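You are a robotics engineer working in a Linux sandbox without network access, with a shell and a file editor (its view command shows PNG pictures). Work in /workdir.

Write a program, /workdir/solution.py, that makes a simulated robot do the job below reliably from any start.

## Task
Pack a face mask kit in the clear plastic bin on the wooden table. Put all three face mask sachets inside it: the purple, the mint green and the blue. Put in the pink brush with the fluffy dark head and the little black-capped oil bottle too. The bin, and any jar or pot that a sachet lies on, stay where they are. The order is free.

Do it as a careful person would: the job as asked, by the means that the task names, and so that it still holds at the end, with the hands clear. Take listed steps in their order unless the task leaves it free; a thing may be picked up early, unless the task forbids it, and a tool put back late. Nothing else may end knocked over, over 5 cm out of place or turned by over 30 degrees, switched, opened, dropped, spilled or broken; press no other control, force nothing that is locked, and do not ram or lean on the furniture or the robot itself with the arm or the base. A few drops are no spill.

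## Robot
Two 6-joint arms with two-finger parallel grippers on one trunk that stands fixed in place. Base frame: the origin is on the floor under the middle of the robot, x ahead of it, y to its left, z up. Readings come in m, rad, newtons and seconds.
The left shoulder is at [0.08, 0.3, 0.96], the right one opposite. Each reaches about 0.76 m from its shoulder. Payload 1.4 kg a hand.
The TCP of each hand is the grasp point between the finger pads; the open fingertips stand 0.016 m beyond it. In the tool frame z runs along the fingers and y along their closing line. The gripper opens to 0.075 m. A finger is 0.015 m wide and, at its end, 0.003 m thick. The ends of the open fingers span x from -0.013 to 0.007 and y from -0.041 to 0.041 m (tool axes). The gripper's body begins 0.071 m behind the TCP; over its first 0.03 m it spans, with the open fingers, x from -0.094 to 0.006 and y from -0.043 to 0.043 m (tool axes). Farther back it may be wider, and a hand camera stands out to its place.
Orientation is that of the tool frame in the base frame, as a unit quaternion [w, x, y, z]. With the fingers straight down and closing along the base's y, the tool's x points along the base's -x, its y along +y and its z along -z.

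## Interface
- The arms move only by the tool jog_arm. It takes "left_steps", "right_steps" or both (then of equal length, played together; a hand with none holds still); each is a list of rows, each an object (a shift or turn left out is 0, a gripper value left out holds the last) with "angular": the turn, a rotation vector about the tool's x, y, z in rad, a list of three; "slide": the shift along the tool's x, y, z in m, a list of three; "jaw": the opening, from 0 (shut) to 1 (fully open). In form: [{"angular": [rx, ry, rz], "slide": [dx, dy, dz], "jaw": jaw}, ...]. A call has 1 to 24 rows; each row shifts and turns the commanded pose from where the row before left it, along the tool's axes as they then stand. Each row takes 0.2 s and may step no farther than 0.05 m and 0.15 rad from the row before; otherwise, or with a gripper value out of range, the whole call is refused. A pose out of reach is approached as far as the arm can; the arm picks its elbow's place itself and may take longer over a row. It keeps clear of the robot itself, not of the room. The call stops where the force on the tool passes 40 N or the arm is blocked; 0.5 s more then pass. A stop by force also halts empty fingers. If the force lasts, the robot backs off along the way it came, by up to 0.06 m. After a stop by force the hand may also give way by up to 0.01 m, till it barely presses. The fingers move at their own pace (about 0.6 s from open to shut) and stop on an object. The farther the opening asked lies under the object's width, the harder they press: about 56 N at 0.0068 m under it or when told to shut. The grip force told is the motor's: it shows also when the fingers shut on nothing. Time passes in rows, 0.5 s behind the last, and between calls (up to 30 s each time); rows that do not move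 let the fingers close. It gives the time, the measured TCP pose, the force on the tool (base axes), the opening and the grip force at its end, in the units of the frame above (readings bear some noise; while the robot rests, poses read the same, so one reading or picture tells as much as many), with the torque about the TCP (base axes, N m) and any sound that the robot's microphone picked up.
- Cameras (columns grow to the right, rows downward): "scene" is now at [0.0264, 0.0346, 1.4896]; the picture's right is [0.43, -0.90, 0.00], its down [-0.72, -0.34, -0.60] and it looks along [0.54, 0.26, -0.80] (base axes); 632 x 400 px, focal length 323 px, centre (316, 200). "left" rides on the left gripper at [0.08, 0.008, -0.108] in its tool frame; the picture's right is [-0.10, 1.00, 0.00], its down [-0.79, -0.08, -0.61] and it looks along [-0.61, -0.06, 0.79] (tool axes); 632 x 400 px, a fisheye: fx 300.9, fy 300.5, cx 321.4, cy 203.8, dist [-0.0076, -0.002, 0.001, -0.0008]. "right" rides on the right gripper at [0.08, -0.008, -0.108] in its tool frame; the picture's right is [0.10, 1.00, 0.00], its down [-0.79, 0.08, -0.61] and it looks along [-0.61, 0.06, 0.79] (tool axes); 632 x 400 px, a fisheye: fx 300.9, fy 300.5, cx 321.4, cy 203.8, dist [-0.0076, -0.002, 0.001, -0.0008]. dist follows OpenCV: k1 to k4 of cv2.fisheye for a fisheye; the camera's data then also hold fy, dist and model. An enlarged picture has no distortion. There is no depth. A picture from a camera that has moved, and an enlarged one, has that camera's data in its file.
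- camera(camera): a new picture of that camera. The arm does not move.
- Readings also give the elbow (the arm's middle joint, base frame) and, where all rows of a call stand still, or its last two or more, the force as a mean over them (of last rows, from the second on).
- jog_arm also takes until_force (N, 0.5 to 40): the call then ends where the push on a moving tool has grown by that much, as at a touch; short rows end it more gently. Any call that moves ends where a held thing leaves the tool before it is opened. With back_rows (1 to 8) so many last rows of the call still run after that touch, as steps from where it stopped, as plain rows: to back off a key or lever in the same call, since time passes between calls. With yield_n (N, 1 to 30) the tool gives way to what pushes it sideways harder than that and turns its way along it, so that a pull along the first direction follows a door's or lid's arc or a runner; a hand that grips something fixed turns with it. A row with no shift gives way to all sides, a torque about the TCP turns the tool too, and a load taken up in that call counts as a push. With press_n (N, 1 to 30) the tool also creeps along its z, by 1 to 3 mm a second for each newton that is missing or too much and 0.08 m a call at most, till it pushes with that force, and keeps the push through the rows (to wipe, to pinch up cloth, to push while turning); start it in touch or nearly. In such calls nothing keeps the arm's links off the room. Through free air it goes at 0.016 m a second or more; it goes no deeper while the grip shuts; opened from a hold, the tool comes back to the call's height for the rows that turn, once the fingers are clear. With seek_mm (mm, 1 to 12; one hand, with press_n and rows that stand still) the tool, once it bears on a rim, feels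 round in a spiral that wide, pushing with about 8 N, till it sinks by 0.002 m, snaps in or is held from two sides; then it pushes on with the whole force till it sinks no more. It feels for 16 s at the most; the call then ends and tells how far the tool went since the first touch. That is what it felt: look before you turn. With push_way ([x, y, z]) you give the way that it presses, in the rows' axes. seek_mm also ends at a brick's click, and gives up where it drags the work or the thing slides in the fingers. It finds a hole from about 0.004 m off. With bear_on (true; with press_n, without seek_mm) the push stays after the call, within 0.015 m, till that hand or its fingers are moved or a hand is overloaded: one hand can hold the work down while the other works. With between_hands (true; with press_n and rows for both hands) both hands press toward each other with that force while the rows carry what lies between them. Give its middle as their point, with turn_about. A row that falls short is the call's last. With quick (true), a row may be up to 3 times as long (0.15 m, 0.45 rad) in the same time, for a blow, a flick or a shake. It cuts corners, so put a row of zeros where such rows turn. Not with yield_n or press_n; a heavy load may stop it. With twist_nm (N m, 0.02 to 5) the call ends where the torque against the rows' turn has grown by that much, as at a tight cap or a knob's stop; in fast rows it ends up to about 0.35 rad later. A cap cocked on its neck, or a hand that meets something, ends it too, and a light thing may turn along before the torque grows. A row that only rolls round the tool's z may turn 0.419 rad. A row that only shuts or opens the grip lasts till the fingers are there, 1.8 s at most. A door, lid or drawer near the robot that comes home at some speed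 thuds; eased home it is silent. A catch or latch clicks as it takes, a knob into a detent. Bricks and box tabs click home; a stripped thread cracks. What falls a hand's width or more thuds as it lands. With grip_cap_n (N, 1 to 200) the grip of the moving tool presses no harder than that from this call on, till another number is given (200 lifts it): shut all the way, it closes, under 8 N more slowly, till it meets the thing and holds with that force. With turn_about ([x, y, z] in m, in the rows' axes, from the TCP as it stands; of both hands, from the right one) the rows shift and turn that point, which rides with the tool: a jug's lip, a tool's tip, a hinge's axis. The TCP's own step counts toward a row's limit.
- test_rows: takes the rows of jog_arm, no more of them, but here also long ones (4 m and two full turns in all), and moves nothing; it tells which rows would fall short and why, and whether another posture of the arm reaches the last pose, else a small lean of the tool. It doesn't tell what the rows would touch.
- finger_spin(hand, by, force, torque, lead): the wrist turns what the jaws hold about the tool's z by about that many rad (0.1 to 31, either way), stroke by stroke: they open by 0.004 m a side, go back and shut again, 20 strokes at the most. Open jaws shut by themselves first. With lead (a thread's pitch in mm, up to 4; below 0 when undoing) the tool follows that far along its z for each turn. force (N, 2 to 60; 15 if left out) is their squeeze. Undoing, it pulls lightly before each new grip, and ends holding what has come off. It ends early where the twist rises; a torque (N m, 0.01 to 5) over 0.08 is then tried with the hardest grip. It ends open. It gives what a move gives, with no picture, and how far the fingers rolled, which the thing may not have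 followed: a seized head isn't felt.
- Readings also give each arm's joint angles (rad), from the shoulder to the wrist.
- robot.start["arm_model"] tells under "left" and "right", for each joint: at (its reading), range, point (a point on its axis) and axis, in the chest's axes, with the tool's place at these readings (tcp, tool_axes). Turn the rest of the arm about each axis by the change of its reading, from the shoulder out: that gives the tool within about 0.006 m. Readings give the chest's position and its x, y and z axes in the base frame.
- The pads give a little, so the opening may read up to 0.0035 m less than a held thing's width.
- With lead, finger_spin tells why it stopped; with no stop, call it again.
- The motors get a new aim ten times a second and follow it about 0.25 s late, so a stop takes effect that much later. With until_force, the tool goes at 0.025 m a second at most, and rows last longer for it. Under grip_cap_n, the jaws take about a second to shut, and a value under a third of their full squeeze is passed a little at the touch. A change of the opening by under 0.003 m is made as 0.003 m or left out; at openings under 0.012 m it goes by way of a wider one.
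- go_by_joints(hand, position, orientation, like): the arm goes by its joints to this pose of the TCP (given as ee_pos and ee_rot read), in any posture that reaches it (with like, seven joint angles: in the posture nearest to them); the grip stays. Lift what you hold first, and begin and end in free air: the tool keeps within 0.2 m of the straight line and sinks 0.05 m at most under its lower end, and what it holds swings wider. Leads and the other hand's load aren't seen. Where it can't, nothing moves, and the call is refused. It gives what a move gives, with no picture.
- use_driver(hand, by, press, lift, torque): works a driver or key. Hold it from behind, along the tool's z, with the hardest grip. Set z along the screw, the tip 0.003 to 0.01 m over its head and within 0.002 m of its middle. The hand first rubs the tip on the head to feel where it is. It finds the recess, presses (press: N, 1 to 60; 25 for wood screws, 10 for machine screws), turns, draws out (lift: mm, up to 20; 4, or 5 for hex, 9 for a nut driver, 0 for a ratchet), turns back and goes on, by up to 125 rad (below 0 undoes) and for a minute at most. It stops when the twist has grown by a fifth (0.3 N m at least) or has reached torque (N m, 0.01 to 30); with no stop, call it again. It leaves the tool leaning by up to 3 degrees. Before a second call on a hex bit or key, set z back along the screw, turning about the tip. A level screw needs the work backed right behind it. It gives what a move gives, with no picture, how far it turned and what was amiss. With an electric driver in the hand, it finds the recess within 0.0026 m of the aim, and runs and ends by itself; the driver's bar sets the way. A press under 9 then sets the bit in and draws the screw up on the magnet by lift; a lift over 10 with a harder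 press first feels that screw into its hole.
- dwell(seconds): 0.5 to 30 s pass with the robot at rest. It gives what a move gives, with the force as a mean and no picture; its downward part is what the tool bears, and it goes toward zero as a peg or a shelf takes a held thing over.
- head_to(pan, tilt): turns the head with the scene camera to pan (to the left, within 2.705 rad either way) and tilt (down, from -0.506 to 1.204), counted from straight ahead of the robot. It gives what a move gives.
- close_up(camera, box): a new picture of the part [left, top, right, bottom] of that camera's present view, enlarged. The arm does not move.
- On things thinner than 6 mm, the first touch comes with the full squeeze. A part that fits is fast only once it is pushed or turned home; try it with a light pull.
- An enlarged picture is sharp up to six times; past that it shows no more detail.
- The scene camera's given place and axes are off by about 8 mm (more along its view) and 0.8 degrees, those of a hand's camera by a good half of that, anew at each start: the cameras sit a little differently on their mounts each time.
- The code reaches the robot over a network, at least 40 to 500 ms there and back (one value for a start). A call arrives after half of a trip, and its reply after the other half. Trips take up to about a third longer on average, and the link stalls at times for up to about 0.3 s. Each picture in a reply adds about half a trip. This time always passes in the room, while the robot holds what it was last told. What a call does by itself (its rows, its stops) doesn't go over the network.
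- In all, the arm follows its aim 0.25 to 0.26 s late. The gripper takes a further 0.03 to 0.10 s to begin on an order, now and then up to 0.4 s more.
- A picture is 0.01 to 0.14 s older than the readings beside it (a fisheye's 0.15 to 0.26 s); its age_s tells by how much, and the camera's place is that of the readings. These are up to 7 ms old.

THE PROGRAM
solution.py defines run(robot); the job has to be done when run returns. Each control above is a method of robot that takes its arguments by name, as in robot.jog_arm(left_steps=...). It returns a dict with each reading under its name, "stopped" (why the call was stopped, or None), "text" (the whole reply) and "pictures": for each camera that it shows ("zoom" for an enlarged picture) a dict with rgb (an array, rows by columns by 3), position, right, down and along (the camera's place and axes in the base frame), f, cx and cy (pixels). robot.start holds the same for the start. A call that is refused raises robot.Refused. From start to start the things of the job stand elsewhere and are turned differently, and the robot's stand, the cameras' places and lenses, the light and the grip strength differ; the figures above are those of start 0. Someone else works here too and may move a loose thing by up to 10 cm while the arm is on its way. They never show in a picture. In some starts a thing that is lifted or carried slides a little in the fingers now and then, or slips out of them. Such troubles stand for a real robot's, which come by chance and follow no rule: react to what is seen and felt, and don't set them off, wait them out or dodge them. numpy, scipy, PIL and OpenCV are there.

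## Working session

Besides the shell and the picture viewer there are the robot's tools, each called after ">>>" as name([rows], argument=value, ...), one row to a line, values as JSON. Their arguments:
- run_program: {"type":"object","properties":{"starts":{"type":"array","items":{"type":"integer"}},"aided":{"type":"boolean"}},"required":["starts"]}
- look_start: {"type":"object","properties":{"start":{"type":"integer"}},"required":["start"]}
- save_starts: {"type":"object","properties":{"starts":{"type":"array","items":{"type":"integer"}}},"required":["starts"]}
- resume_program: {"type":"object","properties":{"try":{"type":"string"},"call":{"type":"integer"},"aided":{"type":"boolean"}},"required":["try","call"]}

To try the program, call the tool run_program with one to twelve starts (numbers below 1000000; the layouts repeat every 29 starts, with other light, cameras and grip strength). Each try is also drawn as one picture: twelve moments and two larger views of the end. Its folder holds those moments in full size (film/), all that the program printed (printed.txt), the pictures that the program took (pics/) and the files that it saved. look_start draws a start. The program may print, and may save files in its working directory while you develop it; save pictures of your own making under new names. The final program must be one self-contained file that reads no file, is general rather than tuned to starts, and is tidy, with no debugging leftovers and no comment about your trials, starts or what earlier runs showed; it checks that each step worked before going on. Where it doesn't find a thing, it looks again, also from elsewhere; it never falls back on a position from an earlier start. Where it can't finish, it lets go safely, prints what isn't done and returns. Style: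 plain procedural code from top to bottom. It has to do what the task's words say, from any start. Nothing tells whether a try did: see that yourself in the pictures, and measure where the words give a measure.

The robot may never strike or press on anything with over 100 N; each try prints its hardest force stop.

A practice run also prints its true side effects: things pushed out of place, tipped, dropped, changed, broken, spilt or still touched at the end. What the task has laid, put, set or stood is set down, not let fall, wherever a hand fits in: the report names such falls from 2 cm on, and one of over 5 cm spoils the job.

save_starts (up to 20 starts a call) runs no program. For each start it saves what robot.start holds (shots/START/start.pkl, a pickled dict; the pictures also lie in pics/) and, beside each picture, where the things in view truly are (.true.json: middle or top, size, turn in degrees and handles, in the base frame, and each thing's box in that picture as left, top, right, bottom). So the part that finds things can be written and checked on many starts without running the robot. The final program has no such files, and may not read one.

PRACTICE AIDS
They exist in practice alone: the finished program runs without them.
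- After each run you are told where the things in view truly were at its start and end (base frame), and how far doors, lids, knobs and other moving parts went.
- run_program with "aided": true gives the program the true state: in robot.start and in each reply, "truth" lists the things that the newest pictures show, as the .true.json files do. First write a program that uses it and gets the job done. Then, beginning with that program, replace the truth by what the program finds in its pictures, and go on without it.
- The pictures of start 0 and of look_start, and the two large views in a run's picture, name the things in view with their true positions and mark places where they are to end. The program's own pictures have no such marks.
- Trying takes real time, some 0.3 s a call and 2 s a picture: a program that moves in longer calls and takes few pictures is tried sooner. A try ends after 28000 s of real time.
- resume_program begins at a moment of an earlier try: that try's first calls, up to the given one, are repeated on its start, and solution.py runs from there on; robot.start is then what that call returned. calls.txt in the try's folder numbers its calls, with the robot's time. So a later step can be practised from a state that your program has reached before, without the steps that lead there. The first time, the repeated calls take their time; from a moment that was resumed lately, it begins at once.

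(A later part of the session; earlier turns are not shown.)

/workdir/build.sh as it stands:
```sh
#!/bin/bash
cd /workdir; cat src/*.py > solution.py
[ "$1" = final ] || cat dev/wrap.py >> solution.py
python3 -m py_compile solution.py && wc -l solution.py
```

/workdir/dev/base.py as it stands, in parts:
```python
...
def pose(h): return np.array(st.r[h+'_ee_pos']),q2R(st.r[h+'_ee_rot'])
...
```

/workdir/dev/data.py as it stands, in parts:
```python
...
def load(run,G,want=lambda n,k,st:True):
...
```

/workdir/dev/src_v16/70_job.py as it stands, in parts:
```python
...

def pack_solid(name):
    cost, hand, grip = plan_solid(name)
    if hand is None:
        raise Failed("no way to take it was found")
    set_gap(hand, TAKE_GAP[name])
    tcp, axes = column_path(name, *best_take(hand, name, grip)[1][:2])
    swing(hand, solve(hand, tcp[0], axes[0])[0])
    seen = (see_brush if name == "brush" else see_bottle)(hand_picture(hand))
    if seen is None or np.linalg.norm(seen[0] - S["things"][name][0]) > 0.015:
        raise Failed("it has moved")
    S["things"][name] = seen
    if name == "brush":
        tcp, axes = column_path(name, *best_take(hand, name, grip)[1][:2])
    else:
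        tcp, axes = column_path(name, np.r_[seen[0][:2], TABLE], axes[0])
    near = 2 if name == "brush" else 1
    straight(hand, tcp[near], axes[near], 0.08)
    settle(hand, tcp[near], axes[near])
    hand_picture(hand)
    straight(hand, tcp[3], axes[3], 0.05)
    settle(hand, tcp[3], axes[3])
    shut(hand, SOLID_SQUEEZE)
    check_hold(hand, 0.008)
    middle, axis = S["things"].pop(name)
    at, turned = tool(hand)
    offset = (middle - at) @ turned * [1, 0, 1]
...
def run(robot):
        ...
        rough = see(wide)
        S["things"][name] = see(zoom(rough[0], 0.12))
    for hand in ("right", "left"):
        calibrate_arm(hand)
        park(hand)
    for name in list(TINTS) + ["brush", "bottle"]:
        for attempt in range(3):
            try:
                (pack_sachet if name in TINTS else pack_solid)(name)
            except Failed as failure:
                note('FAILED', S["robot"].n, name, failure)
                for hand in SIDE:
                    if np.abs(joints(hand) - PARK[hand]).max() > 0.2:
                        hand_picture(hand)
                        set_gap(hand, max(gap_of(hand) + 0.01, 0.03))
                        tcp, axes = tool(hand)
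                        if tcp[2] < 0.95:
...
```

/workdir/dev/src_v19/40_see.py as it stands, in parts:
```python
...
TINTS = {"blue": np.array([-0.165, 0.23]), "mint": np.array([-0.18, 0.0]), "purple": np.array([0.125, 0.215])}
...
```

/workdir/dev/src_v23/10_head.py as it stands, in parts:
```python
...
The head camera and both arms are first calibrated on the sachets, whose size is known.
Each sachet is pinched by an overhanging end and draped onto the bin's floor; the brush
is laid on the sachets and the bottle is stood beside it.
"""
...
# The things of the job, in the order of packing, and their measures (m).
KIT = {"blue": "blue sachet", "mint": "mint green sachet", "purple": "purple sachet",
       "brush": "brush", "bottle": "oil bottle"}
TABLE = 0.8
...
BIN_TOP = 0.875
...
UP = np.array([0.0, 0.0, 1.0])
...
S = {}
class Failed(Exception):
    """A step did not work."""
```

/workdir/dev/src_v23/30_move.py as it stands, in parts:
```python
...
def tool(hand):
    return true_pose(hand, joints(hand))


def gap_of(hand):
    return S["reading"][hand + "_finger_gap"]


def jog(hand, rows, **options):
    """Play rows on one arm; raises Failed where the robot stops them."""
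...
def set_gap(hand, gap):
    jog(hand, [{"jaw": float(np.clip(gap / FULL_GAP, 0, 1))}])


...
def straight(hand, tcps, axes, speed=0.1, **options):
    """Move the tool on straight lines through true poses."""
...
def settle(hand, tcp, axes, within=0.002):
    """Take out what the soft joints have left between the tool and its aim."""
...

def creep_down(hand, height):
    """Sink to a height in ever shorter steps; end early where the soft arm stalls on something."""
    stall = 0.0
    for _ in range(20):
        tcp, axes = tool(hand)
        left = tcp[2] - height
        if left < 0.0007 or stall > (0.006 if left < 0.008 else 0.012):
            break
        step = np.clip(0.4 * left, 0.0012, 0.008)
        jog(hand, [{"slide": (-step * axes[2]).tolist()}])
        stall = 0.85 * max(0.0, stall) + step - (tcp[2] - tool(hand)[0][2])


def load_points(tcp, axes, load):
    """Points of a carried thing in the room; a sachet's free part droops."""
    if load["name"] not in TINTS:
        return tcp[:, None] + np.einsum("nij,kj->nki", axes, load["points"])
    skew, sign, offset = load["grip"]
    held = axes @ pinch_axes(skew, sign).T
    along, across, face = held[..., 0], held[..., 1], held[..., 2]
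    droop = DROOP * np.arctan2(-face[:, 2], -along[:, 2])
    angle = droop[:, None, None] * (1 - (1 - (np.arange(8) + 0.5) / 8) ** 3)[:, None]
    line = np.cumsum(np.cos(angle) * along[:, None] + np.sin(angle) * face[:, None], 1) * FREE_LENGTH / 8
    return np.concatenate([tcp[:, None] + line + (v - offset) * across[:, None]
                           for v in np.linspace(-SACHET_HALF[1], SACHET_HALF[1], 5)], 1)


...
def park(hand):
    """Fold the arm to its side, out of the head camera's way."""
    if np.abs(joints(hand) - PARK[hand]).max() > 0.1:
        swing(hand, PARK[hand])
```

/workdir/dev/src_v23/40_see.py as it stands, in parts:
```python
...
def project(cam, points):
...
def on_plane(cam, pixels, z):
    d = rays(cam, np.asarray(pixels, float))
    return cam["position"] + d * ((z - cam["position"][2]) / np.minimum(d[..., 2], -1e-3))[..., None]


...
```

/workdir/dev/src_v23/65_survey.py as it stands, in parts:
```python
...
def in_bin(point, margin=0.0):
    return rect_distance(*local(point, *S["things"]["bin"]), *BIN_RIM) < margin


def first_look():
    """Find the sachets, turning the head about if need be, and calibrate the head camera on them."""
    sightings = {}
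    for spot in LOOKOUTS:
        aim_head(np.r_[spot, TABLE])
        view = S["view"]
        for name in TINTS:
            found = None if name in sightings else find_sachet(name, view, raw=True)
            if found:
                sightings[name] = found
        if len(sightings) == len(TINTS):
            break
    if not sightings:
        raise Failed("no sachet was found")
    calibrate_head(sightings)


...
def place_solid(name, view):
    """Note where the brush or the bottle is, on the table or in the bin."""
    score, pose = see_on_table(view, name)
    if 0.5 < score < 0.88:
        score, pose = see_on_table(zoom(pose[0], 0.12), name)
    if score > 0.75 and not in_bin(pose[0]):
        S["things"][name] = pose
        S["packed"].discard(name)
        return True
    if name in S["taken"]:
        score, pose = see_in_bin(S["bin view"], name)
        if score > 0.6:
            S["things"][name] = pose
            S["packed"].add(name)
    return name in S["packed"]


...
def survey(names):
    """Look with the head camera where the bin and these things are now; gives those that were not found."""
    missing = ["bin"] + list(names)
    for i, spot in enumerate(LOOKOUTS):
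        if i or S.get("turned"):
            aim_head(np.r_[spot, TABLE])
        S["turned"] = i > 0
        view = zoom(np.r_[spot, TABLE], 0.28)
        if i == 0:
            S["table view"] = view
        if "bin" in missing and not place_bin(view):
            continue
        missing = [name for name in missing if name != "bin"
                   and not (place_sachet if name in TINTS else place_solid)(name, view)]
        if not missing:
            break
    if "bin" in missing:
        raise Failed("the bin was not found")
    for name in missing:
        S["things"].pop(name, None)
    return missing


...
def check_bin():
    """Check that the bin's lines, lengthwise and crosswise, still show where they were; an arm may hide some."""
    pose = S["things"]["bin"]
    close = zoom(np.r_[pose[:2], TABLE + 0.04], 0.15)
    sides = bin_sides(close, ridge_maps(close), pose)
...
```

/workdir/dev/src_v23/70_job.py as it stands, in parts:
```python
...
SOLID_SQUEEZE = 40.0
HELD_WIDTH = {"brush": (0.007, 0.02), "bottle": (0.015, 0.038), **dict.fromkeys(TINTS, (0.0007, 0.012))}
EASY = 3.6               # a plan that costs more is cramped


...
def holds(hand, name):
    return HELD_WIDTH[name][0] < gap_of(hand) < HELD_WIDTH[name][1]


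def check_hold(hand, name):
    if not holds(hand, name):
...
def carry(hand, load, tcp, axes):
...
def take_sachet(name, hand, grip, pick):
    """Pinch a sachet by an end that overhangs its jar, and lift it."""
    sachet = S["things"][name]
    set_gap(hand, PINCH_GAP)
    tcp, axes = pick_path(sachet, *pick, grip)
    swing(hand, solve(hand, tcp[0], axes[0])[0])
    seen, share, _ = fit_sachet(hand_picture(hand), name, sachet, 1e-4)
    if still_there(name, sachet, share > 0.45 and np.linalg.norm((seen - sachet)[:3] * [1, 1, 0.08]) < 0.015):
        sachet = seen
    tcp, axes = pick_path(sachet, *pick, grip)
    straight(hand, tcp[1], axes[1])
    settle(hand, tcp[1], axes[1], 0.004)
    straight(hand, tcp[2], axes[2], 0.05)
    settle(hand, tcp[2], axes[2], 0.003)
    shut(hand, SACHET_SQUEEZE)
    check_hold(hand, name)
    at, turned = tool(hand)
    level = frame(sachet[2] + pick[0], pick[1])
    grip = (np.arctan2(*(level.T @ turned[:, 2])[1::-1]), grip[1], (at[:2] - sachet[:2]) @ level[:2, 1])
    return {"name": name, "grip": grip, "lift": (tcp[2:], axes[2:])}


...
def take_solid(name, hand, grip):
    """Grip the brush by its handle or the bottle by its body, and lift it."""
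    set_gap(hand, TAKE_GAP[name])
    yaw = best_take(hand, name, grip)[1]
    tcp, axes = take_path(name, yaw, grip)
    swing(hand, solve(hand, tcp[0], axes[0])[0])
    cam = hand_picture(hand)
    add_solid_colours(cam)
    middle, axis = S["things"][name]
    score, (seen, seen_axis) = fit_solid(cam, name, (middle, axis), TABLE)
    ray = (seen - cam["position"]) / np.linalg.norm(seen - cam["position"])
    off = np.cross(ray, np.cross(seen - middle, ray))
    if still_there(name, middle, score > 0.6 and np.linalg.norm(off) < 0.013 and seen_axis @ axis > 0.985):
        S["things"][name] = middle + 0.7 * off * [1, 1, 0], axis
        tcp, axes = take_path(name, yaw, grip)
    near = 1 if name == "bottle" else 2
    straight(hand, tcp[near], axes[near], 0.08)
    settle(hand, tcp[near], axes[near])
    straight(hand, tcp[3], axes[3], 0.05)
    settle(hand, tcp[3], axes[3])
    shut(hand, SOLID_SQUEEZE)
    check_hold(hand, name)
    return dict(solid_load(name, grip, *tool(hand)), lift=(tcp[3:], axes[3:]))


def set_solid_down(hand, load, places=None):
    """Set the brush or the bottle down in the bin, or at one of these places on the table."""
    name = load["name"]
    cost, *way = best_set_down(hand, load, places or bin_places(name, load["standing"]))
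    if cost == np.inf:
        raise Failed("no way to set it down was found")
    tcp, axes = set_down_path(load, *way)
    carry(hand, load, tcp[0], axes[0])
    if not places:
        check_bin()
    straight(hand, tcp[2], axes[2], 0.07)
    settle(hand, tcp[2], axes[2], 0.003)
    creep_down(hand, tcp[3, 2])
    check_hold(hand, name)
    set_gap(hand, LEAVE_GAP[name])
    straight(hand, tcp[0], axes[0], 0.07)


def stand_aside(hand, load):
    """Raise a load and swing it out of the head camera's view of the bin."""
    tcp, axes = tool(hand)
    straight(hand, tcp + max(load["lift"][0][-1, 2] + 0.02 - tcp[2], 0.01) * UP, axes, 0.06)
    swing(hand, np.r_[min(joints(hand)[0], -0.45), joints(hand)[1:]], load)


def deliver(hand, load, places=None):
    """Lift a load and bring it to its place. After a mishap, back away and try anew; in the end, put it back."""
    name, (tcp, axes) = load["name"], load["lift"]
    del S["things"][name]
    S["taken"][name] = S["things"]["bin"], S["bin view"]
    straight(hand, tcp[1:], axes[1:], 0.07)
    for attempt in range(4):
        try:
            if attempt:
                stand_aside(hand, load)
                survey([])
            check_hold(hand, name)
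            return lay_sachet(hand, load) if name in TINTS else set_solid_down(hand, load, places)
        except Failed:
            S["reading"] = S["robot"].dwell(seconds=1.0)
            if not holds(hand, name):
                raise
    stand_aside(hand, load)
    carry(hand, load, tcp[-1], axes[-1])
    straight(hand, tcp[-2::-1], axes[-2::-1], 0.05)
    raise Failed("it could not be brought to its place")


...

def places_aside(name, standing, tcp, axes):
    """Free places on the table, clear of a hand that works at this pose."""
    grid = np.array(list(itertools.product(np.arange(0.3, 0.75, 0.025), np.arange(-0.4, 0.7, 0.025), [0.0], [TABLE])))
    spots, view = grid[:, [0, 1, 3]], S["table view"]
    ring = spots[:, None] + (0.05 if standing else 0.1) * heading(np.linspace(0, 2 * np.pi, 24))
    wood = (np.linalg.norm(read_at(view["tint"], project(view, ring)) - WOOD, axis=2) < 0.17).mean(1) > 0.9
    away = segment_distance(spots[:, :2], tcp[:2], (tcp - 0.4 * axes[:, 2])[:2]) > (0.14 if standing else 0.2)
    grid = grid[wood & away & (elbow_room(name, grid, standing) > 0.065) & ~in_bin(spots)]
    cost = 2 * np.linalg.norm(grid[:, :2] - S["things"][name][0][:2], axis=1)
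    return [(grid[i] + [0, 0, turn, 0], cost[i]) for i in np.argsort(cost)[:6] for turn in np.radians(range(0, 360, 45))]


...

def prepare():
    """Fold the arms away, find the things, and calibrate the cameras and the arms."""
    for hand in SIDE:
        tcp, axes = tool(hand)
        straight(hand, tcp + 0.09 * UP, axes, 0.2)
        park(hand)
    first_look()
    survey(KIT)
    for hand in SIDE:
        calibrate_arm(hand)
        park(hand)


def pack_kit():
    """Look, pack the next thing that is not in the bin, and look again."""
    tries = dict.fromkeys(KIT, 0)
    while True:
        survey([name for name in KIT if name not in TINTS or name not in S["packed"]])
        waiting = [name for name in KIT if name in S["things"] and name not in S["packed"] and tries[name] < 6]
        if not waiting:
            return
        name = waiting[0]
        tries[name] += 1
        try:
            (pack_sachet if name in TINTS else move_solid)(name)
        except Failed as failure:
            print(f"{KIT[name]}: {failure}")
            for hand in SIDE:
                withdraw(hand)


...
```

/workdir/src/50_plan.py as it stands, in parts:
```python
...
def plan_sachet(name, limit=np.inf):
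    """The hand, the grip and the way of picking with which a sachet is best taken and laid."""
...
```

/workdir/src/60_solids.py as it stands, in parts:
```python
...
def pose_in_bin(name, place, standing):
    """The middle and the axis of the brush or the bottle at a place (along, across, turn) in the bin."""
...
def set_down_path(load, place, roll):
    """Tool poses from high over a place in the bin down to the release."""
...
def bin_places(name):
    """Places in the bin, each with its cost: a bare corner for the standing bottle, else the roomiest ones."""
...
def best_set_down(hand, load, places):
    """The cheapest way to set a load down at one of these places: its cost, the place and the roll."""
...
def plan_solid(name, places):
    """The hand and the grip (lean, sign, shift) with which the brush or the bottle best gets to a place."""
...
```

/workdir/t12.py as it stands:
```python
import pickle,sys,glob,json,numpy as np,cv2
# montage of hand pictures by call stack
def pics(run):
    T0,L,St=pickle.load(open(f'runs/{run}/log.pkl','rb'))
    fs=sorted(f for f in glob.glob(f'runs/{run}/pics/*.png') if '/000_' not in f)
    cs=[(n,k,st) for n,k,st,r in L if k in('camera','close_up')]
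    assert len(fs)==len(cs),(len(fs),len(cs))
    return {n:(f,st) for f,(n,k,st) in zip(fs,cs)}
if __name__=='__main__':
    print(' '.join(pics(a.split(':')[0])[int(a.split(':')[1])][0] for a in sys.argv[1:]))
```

```bash
cd /workdir && cat > t30.py <<'E'
import pickle,glob,numpy as np
rows=[]
for f in sorted(glob.glob('runs/023_*/log.pkl')):
    T0,L,St=pickle.load(open(f,'rb'))
    for n,k,st,r in L:
        if k=='jog_arm' and ('lay_sachet' in st or 'shut' in st):
            for h in('left','right'):
                if r[h+'_finger_gap']<0.008: rows.append((r[h+'_finger_gap'],r[h+'_grip_force']))
rows=np.array(rows); print(len(rows),rows.min(0),rows.max(0),np.percentile(rows,[1,5,50,95],axis=0))
E
python3 t30.py
```

```text
201 [1.6e-03 3.2e+00] [2.50e-03 2.18e+01] [[1.6e-03 3.4e+00]
 [1.8e-03 3.8e+00]
 [1.9e-03 6.7e+00]
 [2.0e-03 9.5e+00]]
```

```bash
cd /workdir && python3 - <<'E'
import re
def sub(path, old, new, count=1):
    s=open(path).read()
    assert old in s, (path, old[:60])
    open(path,'w').write(s.replace(old,new,count))
J='src/70_job.py'
sub(J,'''HELD_WIDTH = {"brush": (0.007, 0.02), "bottle": (0.015, 0.038), **dict.fromkeys(TINTS, (0.0007, 0.012))}
EASY = 3.6               # a plan that costs more is cramped
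''','''LEAST_WIDTH = {"brush": 0.007, "bottle": 0.014, **dict.fromkeys(TINTS, 0.0007)}
''')
sub(J,'''    return HELD_WIDTH[name][0] < gap_of(hand) < HELD_WIDTH[name][1]
''','''    return gap_of(hand) > LEAST_WIDTH[name] and S["reading"][hand + "_grip_force"] > 1.5
''')
sub(J,'"""Grip the brush by its handle or the bottle by its body, and lift it."""','"""Grip the brush by its handle or the bottle by its cap."""')
sub(J,'"""Pinch a sachet by an end that overhangs its jar, and lift it."""','"""Pinch a sachet by an end that overhangs its jar."""')
s=open(J).read()
a=s.index('def set_solid_down'); b=s.index('def stand_aside')
s=s[:a]+'''def set_solid_down(hand, load):
    """Set the brush or the bottle down in the bin."""
    name = load["name"]
    cost, place, roll = best_set_down(hand, load, load["places"])
    if cost == np.inf:
        raise Failed("no way to set it down was found")
    tcp, axes = set_down_path(load, place, roll)
    carry(hand, load, tcp[0], axes[0])
    check_bin()
    for i, within in ((1, 0.003), (2, 0.002)):
        straight(hand, tcp[i], axes[i], 0.06)
        settle(hand, tcp[i], axes[i], within)
    creep_down(hand, tcp[3], axes[3])
    check_hold(hand, name)
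    set_gap(hand, load["gap"])
    S["things"][name] = pose_in_bin(name, place, load["standing"])
    straight(hand, tcp[2::-2], axes[2::-2], 0.06)


'''+s[b:]
s=s.replace('def deliver(hand, load, places=None):','def deliver(hand, load):').replace('set_solid_down(hand, load, places)','set_solid_down(hand, load)')
a=s.index('def places_aside'); b=s.index('def prepare')
s=s[:a]+'''def pack_solid(name):
    places = bin_places(name)
    _, hand, grip = plan_solid(name, places)
    if hand is None:
        raise Failed("no way to take it was found")
    deliver(hand, dict(take_solid(name, hand, grip), places=places))
    park(hand)


def pack_sachet(name):
    _, hand, grip, pick = plan_sachet(name)
    if hand is None:
        raise Failed("no way to take it was found")
    deliver(hand, take_sachet(name, hand, grip, pick))
    park(hand)


'''+s[b:]
s=s.replace('else move_solid)','else pack_solid)')
s=s.replace('''        name = waiting[0]
''','''        name = min(waiting, key=lambda name: tries[name] // 3)
''')
open(J,'w').write(s)

sub('src/10_head.py','''KIT = {"blue": "blue sachet", "mint": "mint green sachet", "purple": "purple sachet",
       "brush": "brush", "bottle": "oil bottle"}''','''KIT = {"bottle": "oil bottle", "blue": "blue sachet", "mint": "mint green sachet",
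       "purple": "purple sachet", "brush": "brush"}''')
sub('src/10_head.py','''Each sachet is pinched by an overhanging end and draped onto the bin's floor; the brush
is laid on the sachets and the bottle is stood beside it.''','''The bottle is stood in a corner of the bin. Each sachet is pinched by an overhanging end
and draped onto the bin's floor beside it, and the brush is laid on top.''')

M='src/30_move.py'
s=open(M).read()
a=s.index('def creep_down'); b=s.index('def load_points')
s=s[:a]+'''def creep_down(hand, tcp, axes):
    """Sink to a pose in ever shorter steps; end early where the load stands on something."""
    for _ in range(20):
        at, turned = tool(hand)
        left = at[2] - tcp[2]
        if left < 0.0007:
            break
        step = np.clip(0.4 * left, 0.0015, 0.008)
        aside = np.clip(0.5 * (tcp - at), -step / 2, step / 2) * [1, 1, 0]
        jog(hand, [{"slide": ((aside - step * UP) @ turned).tolist()}])
        if tool(hand)[0][2] > at[2] - 0.4 * step and S["reading"][hand + "_contact_force"][2] > 5:
            break


'''+s[b:]
s=s.replace('def creep_down(hand, tcp, axes):','def creep_down(hand, tcp):')
open(M,'w').write(s)
sub(J,'creep_down(hand, tcp[3], axes[3])','creep_down(hand, tcp[3])')

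V='src/65_survey.py'
sub(V,'''        if i == 0:
            S["table view"] = view
''','')
sub(V,'''    if score > 0.75 and not in_bin(pose[0]):
        S["things"][name] = pose''','''    heights = (TABLE + 0.01, TABLE + 0.04) if name in S["taken"] else (TABLE + 0.01,)
    if score > 0.75 and not in_bin(pose[0]) and not (name in S["taken"] and seen_through_opening(view, pose[0])):
        S["things"][name] = pose''')
sub(V,'''    heights = (TABLE + 0.01, TABLE + 0.04) if name in S["taken"] else (TABLE + 0.01,)
''','')
sub(V,'''def first_look():''','''def seen_through_opening(cam, point):
    return in_bin(on_plane(cam, project(cam, point), BIN_TOP - 0.02))


def first_look():''')
sub(V,'''    if found:
        S["things"]["bin"], S["bin view"] = found
''','''    if found:
        for name in S["packed"] & S["things"].keys():
            middle, axis = S["things"][name]
            S["things"][name] = middle + (found[0] - S["things"]["bin"]) * [1, 1, 0], axis
        S["things"]["bin"], S["bin view"] = found
''')
E
grep -n "packed" src/*.py
```

```text
src/20_geom.py:134:    return BIN_FLOOR + 0.0036 * sum(name in TINTS for name in S["packed"])
src/65_survey.py:34:        S["packed"].add(name)
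src/65_survey.py:60:        S["packed"].discard(name)
src/65_survey.py:66:            S["packed"].add(name)
src/65_survey.py:67:    return name in S["packed"]
src/65_survey.py:75:        for name in S["packed"] & S["things"].keys():
src/70_job.py:188:        survey([name for name in KIT if name not in TINTS or name not in S["packed"]])
src/70_job.py:189:        waiting = [name for name in KIT if name in S["things"] and name not in S["packed"] and tries[name] < 6]
src/70_job.py:204:    S.update(robot=robot, reading=robot.start, things={}, taken={}, doubted={}, packed=set(), cast={},
src/70_job.py:214:    left_out = [KIT[name] for name in KIT if name not in S["packed"]]
src/70_job.py:215:    print("Not in the bin: " + ", ".join(left_out) if left_out else "The kit is packed.")
```

```bash
cd /workdir && ./build.sh && python3 -m pyflakes solution.py 2>&1 | head
```

```text
1531 solution.py
python3.13: No module named pyflakes
```

>>> run_program(starts=[8700,8701,8704,8719])

```text
start 8700: the program ran to its end; ended at 371 s after 193 calls; force stops 0; side effects: none; picture: runs/024_start8700/film.png
truly, at the start (base frame, m): face mask sachet middle [0.61, -0.019, 0.855], turned -90.0 degrees; clear organiser bin middle [0.47, 0.169, 0.837], turned -68.0 degrees; face mask sachet middle [0.71, 0.391, 0.897], turned -90.0 degrees; face mask sachet middle [0.53, 0.441, 0.855], turned -90.0 degrees; makeup brush middle [0.394, 0.561, 0.816], turned 80.0 degrees; oil dropper bottle middle [0.42, 0.011, 0.84], turned -90.0 degrees; face cream jar middle [0.53, 0.441, 0.825], turned -90.0 degrees; lid middle [0.42, 0.011, 0.874], turned -90.0 degrees; cotton bud pot middle [0.71, 0.391, 0.847], turned -90.0 degrees; clay mask jar middle [0.61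, -0.019, 0.825], turned -90.0 degrees
truly, at the end (base frame, m): face mask sachet middle [0.442, 0.148, 0.82]; clear organiser bin middle [0.454, 0.152, 0.837], turned -69.0 degrees; face mask sachet middle [0.454, 0.151, 0.82]; face mask sachet middle [0.454, 0.151, 0.82]; makeup brush middle [0.46, 0.197, 0.845], turned -6.0 degrees; oil dropper bottle middle [0.366, 0.164, 0.843], turned -52.0 degrees
truly, parts that move: dial turns from 0 (shut) to 355 (open) degrees: 0 at the start, 0 to 0 on the way, 0 at the end
The kit is packed.

start 8701: the program ran to its end; ended at 414 s after 201 calls; force stops 0; side effects: none; picture: runs/024_start8701/film.png
truly, at the start (base frame, m): face mask sachet middle [0.61, -0.039, 0.855], turned -90.0 degrees; clear organiser bin middle [0.627, 0.15, 0.837], turned -3.0 degrees; face mask sachet middle [0.71, 0.371, 0.897], turned -90.0 degrees; face mask sachet middle [0.53, 0.421, 0.855], turned -90.0 degrees; makeup brush middle [0.408, 0.496, 0.816], turned -60.0 degrees; oil dropper bottle middle [0.42, -0.009, 0.84], turned -90.0 degrees; lid middle [0.53, 0.421, 0.848], turned -90.0 degrees; face cream jar middle [0.53, 0.421, 0.825], turned -90.0 degrees; lid middle [0.42, -0.009, 0.874], turned -90.0 degrees; cotton bud pot middle [0.71, 0.371, 0.847], turned -90.0 degrees; clay mask jar middle [0.61, -0.039, 0.825], turned -90.0 degrees
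truly, at the end (base frame, m): face mask sachet middle [0.625, 0.119, 0.827]; clear organiser bin middle [0.625, 0.153, 0.837], turned -4.0 degrees; face mask sachet middle [0.624, 0.119, 0.827]; face mask sachet middle [0.624, 0.119, 0.827]; makeup brush middle [0.645, 0.173, 0.848], turned 109.0 degrees; oil dropper bottle middle [0.587, 0.234, 0.843], turned -82.0 degrees
mint green sachet: stopped in row 12 (left hand): the held thing left the tool; the commanded pose is now the measured one
The kit is packed.

start 8704: the program ran to its end; ended at 485 s after 196 calls; force stops 0; side effects: none; picture: runs/024_start8704/film.png
truly, at the start (base frame, m): face mask sachet middle [0.562, -0.18, 0.855], turned -90.0 degrees; clear organiser bin middle [0.538, 0.021, 0.837], turned 167.0 degrees; face mask sachet middle [0.662, 0.23, 0.897], turned -90.0 degrees; face mask sachet middle [0.482, 0.28, 0.855], turned -90.0 degrees; makeup brush middle [0.389, 0.259, 0.816], turned 77.0 degrees; oil dropper bottle middle [0.372, -0.15, 0.84], turned -90.0 degrees; lid middle [0.482, 0.28, 0.848], turned -90.0 degrees; face cream jar middle [0.482, 0.28, 0.825], turned -90.0 degrees; lid middle [0.372, -0.15, 0.874], turned -90.0 degrees; lid middle [0.562, -0.18, 0.848], turned -90.0 degrees; clay mask jar middle [0.562, -0.18, 0.825], turned -90.0 degrees; cotton bud pot middle [0.662, 0.23, 0.848], turned -90.0 degrees
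truly, at the end (base frame, m): face mask sachet middle [0.542, 0.046, 0.817]; clear organiser bin middle [0.536, 0.022, 0.837], turned 166.0 degrees; face mask sachet middle [0.544, 0.051, 0.818]; face mask sachet middle [0.544, 0.051, 0.818]; makeup brush middle [0.527, 0.001, 0.824], turned -67.0 degrees; oil dropper bottle middle [0.596, 0.087, 0.843], turned -19.0 degrees; lid middle [0.557, -0.18, 0.848], turned -91.0 degrees; clay mask jar middle [0.557, -0.18, 0.825], turned -91.0 degrees
truly, parts that move: dial turns from 0 (shut) to 355 (open) degrees: 0 at the start, 0 to 0 on the way, 0 at the end
The kit is packed.

start 8719: the program ran to its end; ended at 540 s after 277 calls; force stops 0; side effects: none; picture: runs/024_start8719/film.png
truly, at the start (base frame, m): face mask sachet middle [0.66, -0.281, 0.855], turned -90.0 degrees; clear organiser bin middle [0.576, -0.05, 0.837], turned -109.0 degrees; face mask sachet middle [0.76, 0.129, 0.897], turned -90.0 degrees; face mask sachet middle [0.58, 0.179, 0.855], turned -90.0 degrees; makeup brush middle [0.438, 0.226, 0.816], turned -175.0 degrees; oil dropper bottle middle [0.47, -0.251, 0.84], turned -90.0 degrees; lid middle [0.47, -0.251, 0.874], turned -90.0 degrees; lid middle [0.58, 0.179, 0.848], turned -90.0 degrees; face cream jar middle [0.58, 0.179, 0.825], turned -90.0 degrees; lid middle [0.66, -0.281, 0.848], turned -90.0 degrees; clay mask jar middle [0.66, -0.281, 0.825], turned -90.0 degrees; cotton bud pot middle [0.76, 0.129, 0.847], turned -90.0 degrees
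truly, at the end (base frame, m): face mask sachet middle [0.584, -0.055, 0.816]; clear organiser bin middle [0.575, -0.051, 0.837], turned -109.0 degrees; face mask sachet middle [0.584, -0.054, 0.812]; face mask sachet middle [0.583, -0.055, 0.808]; makeup brush middle [0.597, -0.031, 0.832], turned 140.0 degrees; oil dropper bottle middle [0.484, -0.065, 0.844], turned -120.0 degrees; lid middle [0.66, -0.281, 0.848], turned -90.0 degrees; clay mask jar middle [0.66, -0.281, 0.825], turned -90.0 degrees; lid middle [0.482, -0.064, 0.878], turned -120.0 degrees
brush: the brush is not seen where it was
The kit is packed.
```

```bash
cd /workdir; cat bv.py; python3 bv.py 024_start8700 024_start8701 024_start8704 024_start8719; for r in 8700 8701; do cut -c1-220 runs/024_start$r/log.txt | grep -v "fit_sachet\|search_bin" | tail -42; done
```

```text
# montage of the bin views of tries
import sys,numpy as np,cv2
from t12 import pics
rows=[]
for run in sys.argv[1:]:
    P=pics(run); ims=[]
    for n in sorted(P):
        if 'place_bin>measure_bin' in P[n][1]:
            im=cv2.imread(P[n][0]); im=np.clip(im*min(2.0,190/np.percentile(im,95)),0,255).astype(np.uint8); im=cv2.resize(im,(632,400))[:,116:516]
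            cv2.putText(im,f'{run[-4:]} #{n}',(4,16),0,0.55,(0,255,255),2); ims.append(im)
    rows.append(np.hstack(ims[-5:]))
M=np.vstack(rows); s=min(1,1600/M.shape[1]); cv2.imwrite('m.png',cv2.resize(M,None,fx=s,fy=s,interpolation=cv2.INTER_AREA))
#119 plan_sachet ['mint'] (0.5385, left, (0, 1, 0), (3.142, 0.2269))
#123 still_there ['mint'] True
#126 take_sachet ['mint', 'left'] {name:mint, grip:(-0.006588, 1, 1.558e-05), lift:([[0.648  0.3843 0.8994]
 [0.654  0.3842 0.9494]
 [0.666  0.384  1.0378]], [..])}
#131 still_there ['bin'] True
#139 see_on_table ['bottle'] (0.4699, ([ 0.5547 -0.2188  0.816 ], [-0.9836 -0.1805  0.    ]))
#139 see_in_bin ['bottle'] (0.6826, ([0.3775 0.1709 0.8481], [0. 0. 1.]))
#139 floor_change [] 0.9129
#139 see_on_table ['brush'] (0.9938, ([0.3989 0.5624 0.81  ], [0.2013 0.9795 0.065 ]))
#139 survey [] ()
#139 plan_sachet ['purple'] (0.7455, right, (0.2618, -1, -0.015), (3.142, 0.2269))
#143 still_there ['purple'] True
#148 take_sachet ['purple', 'right'] {name:purple, grip:(0.2685, -1, -0.01362), lift:([[ 0.5418 -0.0381  0.858 ]
 [ 0.5478 -0.0382  0.908 ]
 [ 0.5598 -0.0384  0.9964]], [..])}
#152 still_there ['bin'] True
#161 see_on_table ['bottle'] (0.8363, ([0.4286 0.1847 0.816 ], [-0.9378 -0.3471  0.    ]))
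#162 see_on_table ['bottle'] (0.8728, ([0.4291 0.1832 0.816 ], [-0.951  -0.3091  0.    ]))
#162 see_in_bin ['bottle'] (0.6919, ([0.3608 0.1586 0.8517], [0. 0. 1.]))
#162 floor_change [] 0.8235
#162 see_on_table ['brush'] (0.9941, ([0.3989 0.5625 0.81  ], [0.2022 0.9793 0.065 ]))
#162 survey [] ()
#162 plan_solid ['brush'] (0.6177, left, (0.2618, 1, 0))
#166 still_there ['brush'] True
#170 take_solid ['brush', 'left'] {name:brush, grip:(0.2618, 1, 0), standing:False, offset:[-0.0022 -0.      0.0097], gap:0.025, lift:([[0.3973 0.5612 0.8188]
 [0.3973 0.5612 0.9438]], [[[-0.1953 -0.9793  0.0523]
  [-0.946   0.2022  0.2535]
  [-0.2588  0.     -0.9659]]

 [[-0.1953 -0.9793  0.0523]
  [-0.946   0.2022  0.2535]
  [-0.2588  0.     -0.9659]]])}
#175 still_there ['bin'] True
#191 see_on_table ['bottle'] (0.6243, ([0.3662 0.1625 0.8415], [0. 0. 1.]))
#192 see_on_table ['bottle'] (0.7056, ([0.3691 0.1629 0.8415], [0. 0. 1.]))
#192 see_in_bin ['bottle'] (0.8139, ([0.4223 0.1852 0.8298], [-0.9243 -0.3817  0.    ]))
#192 see_on_table ['brush'] (0.6818, ([0.4827 0.1973 0.81  ], [ 0.9825 -0.1865  0.065 ]))
#193 see_on_table ['brush'] (0.7577, ([0.4797 0.1953 0.81  ], [ 0.9934 -0.1147  0.065 ]))
#193 see_in_bin ['brush'] (0.7021, ([0.471  0.1931 0.8238], [ 0.9867 -0.1624  0.065 ]))
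#193 survey [] ()
cpu 135.3 fix {left:[ 0.0078  0.0038  0.0037 -0.0187 -0.0034 -0.0403 -0.0041 -0.001   0.0043  0.0031  0.0037  0.0095 -0.0017  0.0013 -0.0009], right:[-0.0088 -0.0066  0.0141 -0.0361  0.0085 -0.0171 -0.0132  0.0021  0.003
 [0.6467 0.3588 0.95  ]
 [0.6587 0.3588 1.0384]], [..])}
#138 still_there ['bin'] True
#141 jog_arm lay_sachet>straight>follow>jog 292.5 stopped in row 12 (left hand): the held thing left the tool; the commanded pose is now the measured one ['stopped in row 12 (left hand): the held thing left the tool; the
#141 FAILED stopped in row 12 (left hand): the held thing left the tool; the commanded pose is now the measured one in lay_sachet>straight>follow>jog
#147 see_on_table ['bottle'] (0.7151, ([0.5904 0.2345 0.8415], [0. 0. 1.]))
#148 see_on_table ['bottle'] (0.719, ([0.5902 0.234  0.8415], [0. 0. 1.]))
#148 see_in_bin ['bottle'] (0.7833, ([0.5831 0.2311 0.8481], [0. 0. 1.]))
#148 floor_change [] 0.9976
#148 see_on_table ['brush'] (0.9485, ([0.4044 0.4899 0.81  ], [ 0.4638 -0.886   0.065 ]))
#148 survey [] ()
#148 plan_sachet ['purple'] (4.509, left, (-0.5236, 1, 0.03), (3.142, 0.2269))
#153 still_there ['purple'] True
#158 take_sachet ['purple', 'left'] {name:purple, grip:(-0.5278, 1, 0.03048), lift:([[ 0.5403 -0.0182  0.858 ]
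 [ 0.5463 -0.0182  0.908 ]
 [ 0.5583 -0.0182  0.9964]], [..])}
#163 still_there ['bin'] True
#172 see_on_table ['bottle'] (0.7328, ([0.6484 0.2176 0.816 ], [-0.4139  0.9103  0.    ]))
#173 see_on_table ['bottle'] (0.7458, ([0.5843 0.2292 0.8415], [0. 0. 1.]))
#173 see_in_bin ['bottle'] (0.6834, ([0.5757 0.2259 0.8517], [0. 0. 1.]))
#173 floor_change [] 0.9482
#173 see_on_table ['brush'] (0.9467, ([0.4045 0.4897 0.81  ], [ 0.4639 -0.8859  0.065 ]))
#173 survey [] ()
#173 plan_solid ['brush'] (3.745, left, (-0.4887, -1, 0))
#177 still_there ['brush'] True
#181 take_solid ['brush', 'left'] {name:brush, grip:(-0.4887, -1, 0), standing:False, offset:[ 0.0014 -0.      0.0074], gap:0.025, lift:([[0.4047 0.4884 0.8189]
 [0.4047 0.4884 0.9439]], [[[ 0.4096 -0.8859 -0.2178]
  [-0.7822 -0.4639  0.4159]
  [-0.4695 -0.     -0.8829]]

 [[ 0.4096 -0.8859 -0.2178]
  [-0.7822 -0.4639  0.4159]
  [-0.4695 -0.     -0.8829]]])}
#186 still_there ['bin'] True
#199 see_on_table ['bottle'] (0.8166, ([0.5847 0.2293 0.8415], [0. 0. 1.]))
#200 see_on_table ['bottle'] (0.8604, ([0.585  0.2289 0.8415], [0. 0. 1.]))
#200 see_in_bin ['bottle'] (0.7799, ([0.5731 0.2243 0.8553], [0. 0. 1.]))
#200 see_on_table ['brush'] (0.8423, ([0.6713 0.1774 0.81  ], [-0.5707  0.8212  0.065 ]))
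#201 see_on_table ['brush'] (0.8477, ([0.6697 0.1764 0.81  ], [-0.5681  0.8229  0.065 ]))
#201 see_in_bin ['brush'] (0.8612, ([0.6595 0.1725 0.8238], [-0.5837  0.8119  0.065 ]))
#201 survey [] ()
cpu 246.3 fix {left:[-0.0018 -0.0003 -0.0025 -0.0333 -0.0186 -0.0096 -0.011  -0.0038  0.0004  0.0038  0.0043 -0.0121 -0.0039  0.0016 -0.0003], right:[-0.0056 -0.0008  0.0033 -0.0438 -0.0185 -0.0065 -0.0157 -0.006   0.003
```

View /workdir/m.png

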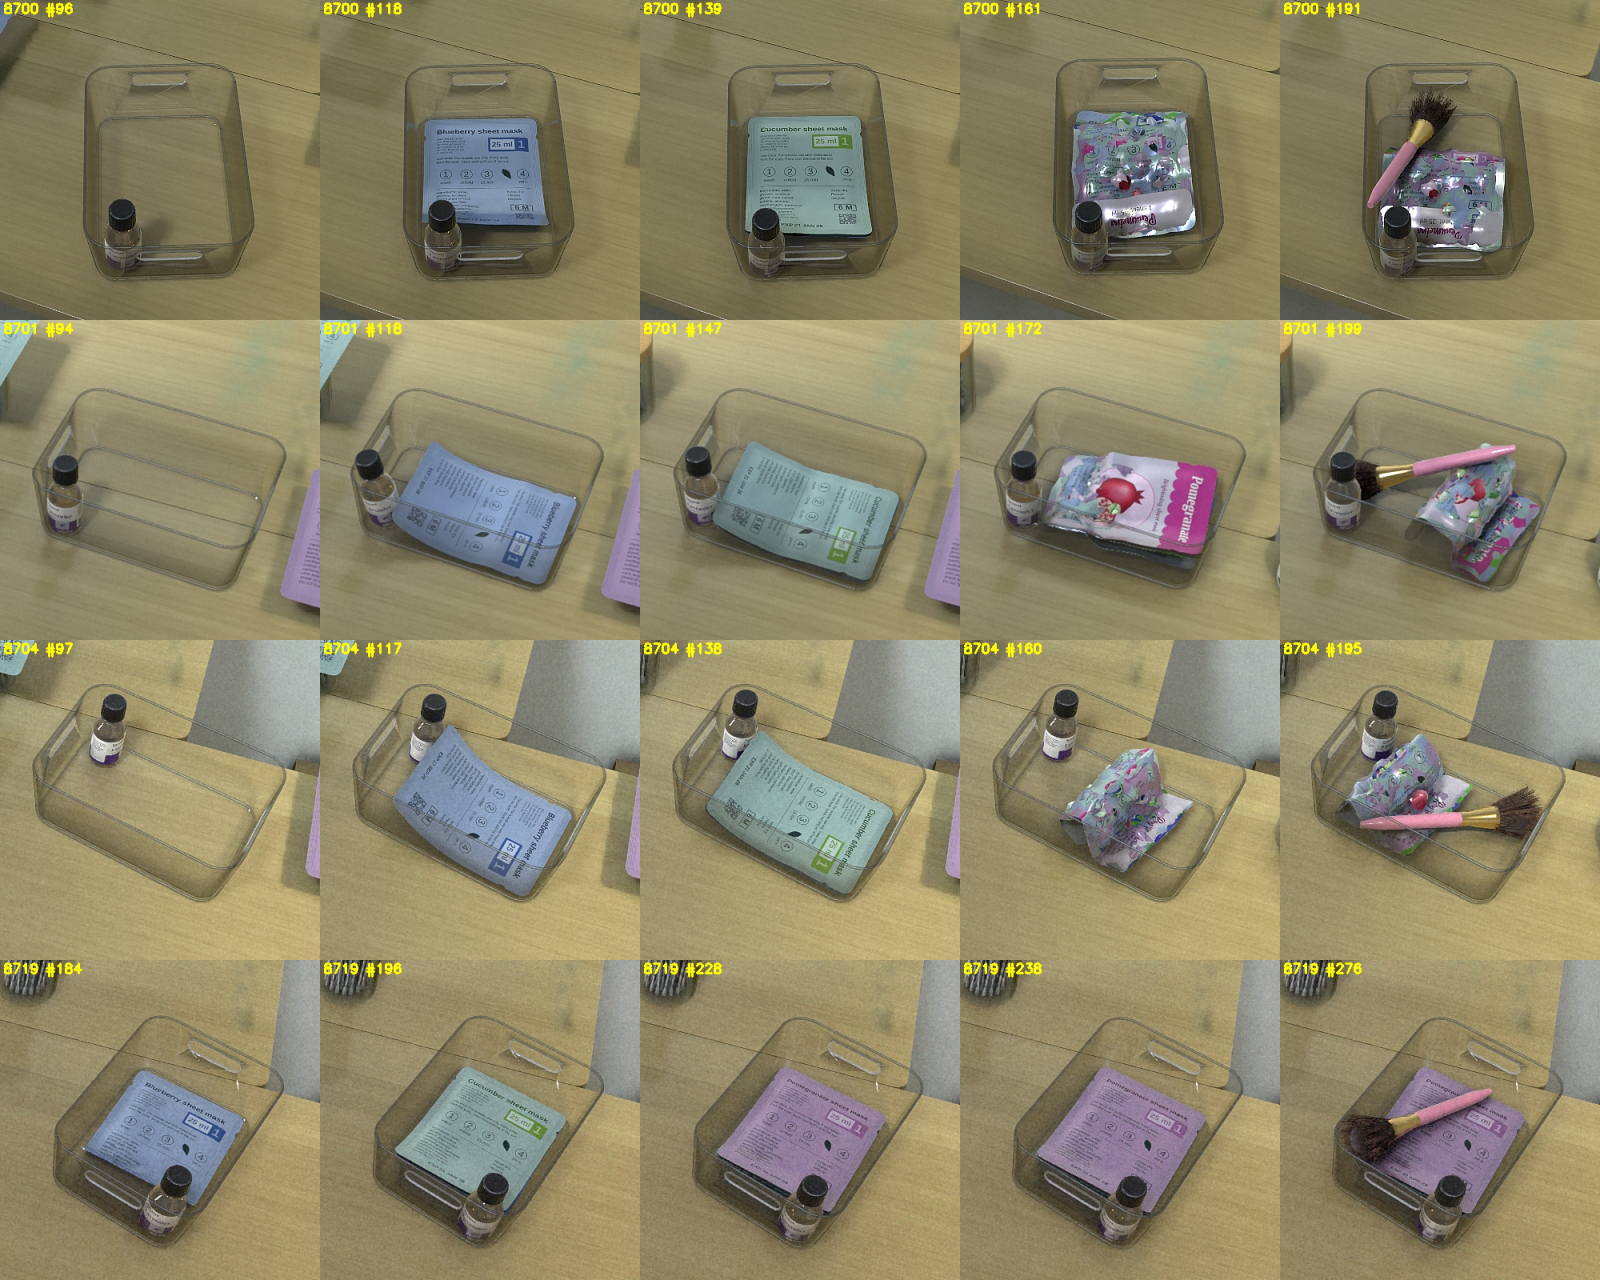

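```bash
cd /workdir && cat t24.py; python3 t24.py 023 2>&1 | cut -c1-200 | tail -40; python3 t24.py 020 2>&1 | cut -c1-200 | tail -40
```

```text
import sys,pickle,numpy as np,glob,re
G={}; exec(''.join(open(f).read() for f in sorted(glob.glob('src/*.py'))),G); S=G['S']
np.set_printoptions(precision=1,suppress=True,linewidth=250)
for d in sorted(glob.glob(f'runs/{sys.argv[1]}_start*')):
    T0,L,St=pickle.load(open(f'{d}/log.pkl','rb')); S.update(St)
    takes=[(int(m[1]),m[2]) for m in re.finditer(r"#(\d+) take_solid \['bottle', '(\w+)'\]",open(d+'/log.txt').read())]
    if not takes: continue
    n0,h=takes[-1]; zs=[];fs=[];xs=[]
    for n,k,st,r in L:
        if 'left_joint angles' not in r: continue
        S['reading']=r; p,A=G['tool'](h)
        if n==n0: z0=p[2]
        if n>n0 and k=='jog_arm' and 'set_solid_down' in st and 'carry' not in st and r[h+'_finger_gap']<0.04:
            zs.append((p[2]-z0-0.0138)*1000); fs.append(r[h+'_contact_force'][2]); xs.append(np.linalg.norm((p-G['shoulder'](h))[:2])*1000)
    print(d[-4:],h[0],'r %.0f'%xs[0],'z',np.array(zs)[-8:],'f',np.array(fs)[-8:],'dr',(np.array(xs)-xs[-1])[-5:])
5800 l r 425 z [26.9 21.  12.6  8.4  5.3  3.   2.   1.6] f [-1.4  0.7  1.1  1.1  0.4  0.8  3.   3.6] dr [-0.1 -0.1 -1.   0.2  0. ]
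5830 l r 585 z [23.  23.4 27.5 26.7 21.2 11.8 10.2  6.9] f [ 1.3 -1.5 -2.5  0.8  1.1  1.6  1.2  1.6] dr [ 1.2  0.2 -0.  -0.3  0. ]
5860 r r 382 z [28.5 19.1 12.   8.8  5.4  3.4  2.7  1.8] f [1.2 0.3 0.8 0.8 2.7 2.  0.8 0.5] dr [ 0.5  0.1 -0.1  0.2  0. ]
5890 l r 483 z [28.2 19.7 12.6  8.9  5.8  5.   3.4  1.7] f [ 1.3 -0.4  0.4  2.5  0.7  1.7  1.3  0.6] dr [-0.3  0.4  0.5 -0.   0. ]
5950 l r 453 z [27.  20.9 13.4  8.4  5.2  2.7  2.7  1. ] f [-0.5  0.5  1.2  0.9  1.3  0.3  1.   2.2] dr [ 0.5  0.2 -0.5 -0.   0. ]
5980 l r 484 z [41.5 26.4 21.1 12.1  9.3  5.7  2.3  1.8] f [-0.7  0.4  2.1  1.1  0.8  2.   0.7  1.7] dr [-1.3 -0.1 -0.3 -0.2  0. ]
6010 l r 310 z [27.5 20.  12.1  8.3  5.8  3.9  2.7  0.7] f [0.2 1.2 2.6 0.7 0.3 1.5 0.8 2.9] dr [ 0.5  0.1 -0.4 -0.7  0. ]
6048 r r 492 z [24.4 24.3 23.9 17.3 12.9 10.8  9.5  8. ] f [ 1.   0.2 -2.3 -0.8  0.4  0.5  0.4  0.6] dr [-1.4 -1.9 -0.9  0.1  0. ]
6086 r r 509 z [20.7 13.4  8.   5.4  4.1  3.1  2.   1.7] f [1.4 0.7 1.  2.  1.4 1.4 2.2 1.7] dr [-0.1  0.1 -0.5  0.1  0. ]
6117 l r 516 z [44.4 26.9 20.6 13.   8.5  3.4  3.1  0.9] f [3.  1.1 1.1 0.8 2.  1.4 1.7 1.1] dr [ 0.4 -0.  -0.4 -0.1  0. ]
6147 l r 369 z [36.  26.2 19.5 12.1  7.   6.1  2.5  1.8] f [2.3 2.6 1.1 1.9 1.4 1.7 0.4 0.7] dr [ 0.6 -0.   0.3 -0.2  0. ]
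2913 l r 531 z [32.2 17.3 14.4  8.7  6.8  2.6  2.3 -0.6] f [1.2 0.8 1.7 2.  0.5 1.1 1.  1.4] dr [ 0.1 -0.3 -0.8 -0.4  0. ]
2945 r r 492 z [14.8  8.9  6.2  2.4  1.2  0.7  0.4 -0.2] f [1.3 1.1 2.  1.5 1.9 2.1 3.2 2.3] dr [-3.6 -3.  -2.9 -0.9  0. ]
2975 r r 460 z [13.9 12.9 14.1 14.  11.8  7.6  6.7  4.6] f [ 0.  -1.4 -1.9 -0.5  0.1  1.3  0.8  1. ] dr [-1.5 -0.7 -1.   0.2  0. ]
3005 l r 447 z [18.  13.   8.   5.2  2.8  1.2  0.4 -0.6] f [1.5 2.2 1.4 0.7 1.2 1.2 3.1 1.9] dr [-1.2 -1.2 -1.  -0.2  0. ]
3036 l r 479 z [23.1 17.6 14.2  9.5  5.1  2.2  1.4  0. ] f [ 0.9 -0.3  2.2  1.   1.   1.3  1.   2.3] dr [ 0.5  0.4 -0.1  0.2  0. ]
3066 l r 484 z [19.1 14.2  8.7  6.   3.4  1.1  0.2 -3.5] f [0.5 2.  1.9 1.1 2.2 0.9 1.5 1.5] dr [1.6 1.  1.  1.  0. ]
3096 l r 477 z [17.9 13.9 10.1  5.   1.9  0.2  0.  -0.8] f [0.5 1.4 1.3 1.2 1.  1.5 0.8 1.9] dr [ 0.3 -0.4 -0.6 -0.6  0. ]
3126 l r 516 z [17.3 14.1  8.3  5.2  2.4  1.4  0.6 -0.2] f [1.2 1.6 0.8 1.2 0.2 1.3 1.4 2.1] dr [-0.4 -0.7 -0.7 -0.5  0. ]
3156 l r 450 z [18.5 14.7  9.1  5.4  3.1  1.3  0.2 -1.6] f [-0.5  1.9  1.  -0.3  2.1  1.   1.9  1.2] dr [-0.3 -0.5  0.2  0.2  0. ]
3186 r r 561 z [21.8 17.1 15.7 10.9 10.2  8.1  4.9] f [-1.1  0.1  0.3 -1.7  1.8  1.6  1.7] dr [-1.2 -2.4 -0.4 -0.6  0. ]
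3217 r r 364 z [194.6 194.6 194.6 194.6 194.6 194.6 194.6 193.8] f [0.4 0.6 0.9 0.2 0.7 0.7 1.2 1.2] dr [0.3 0.3 0.3 0.3 0. ]
3247 l r 336 z [13.3  8.9  5.9  2.9  1.6  0.7  0.1 -1.4] f [1.1 1.5 1.6 1.1 1.8 0.1 2.8 4.9] dr [-1.8 -1.4 -2.1 -1.5  0. ]
```

```bash
cd /workdir && cat ends.py; python3 ends.py 023; grep -h "side effects" runs/023_*/*.txt | head -3; ls runs/023_start6010
```

```text
import sys,glob,os,cv2,numpy as np
# last zoom picture of each try of a run
ims=[]
for d in sorted(glob.glob(f'runs/{sys.argv[1]}_start*'),key=lambda d:int(d.split('start')[-1])):
    f=sorted(glob.glob(d+'/pics/*_zoom.png'))[-1]; i=cv2.imread(f); i=np.clip(i*(150/np.percentile(i,70)),0,255).astype(np.uint8)
    i=cv2.resize(i,(474,300),interpolation=cv2.INTER_AREA); cv2.putText(i,d.split('_')[-1]+' '+os.path.basename(f)[:3],(4,16),0,0.55,(0,0,255),2); ims.append(i)
ims+=[np.zeros_like(ims[0])]*(-len(ims)%4)
cv2.imwrite('m.png',np.vstack([np.hstack(ims[k:k+4]) for k in range(0,len(ims),4)]))
calls.txt
film
film.png
log.pkl
log.txt
pics
printed.txt
solution.py
```

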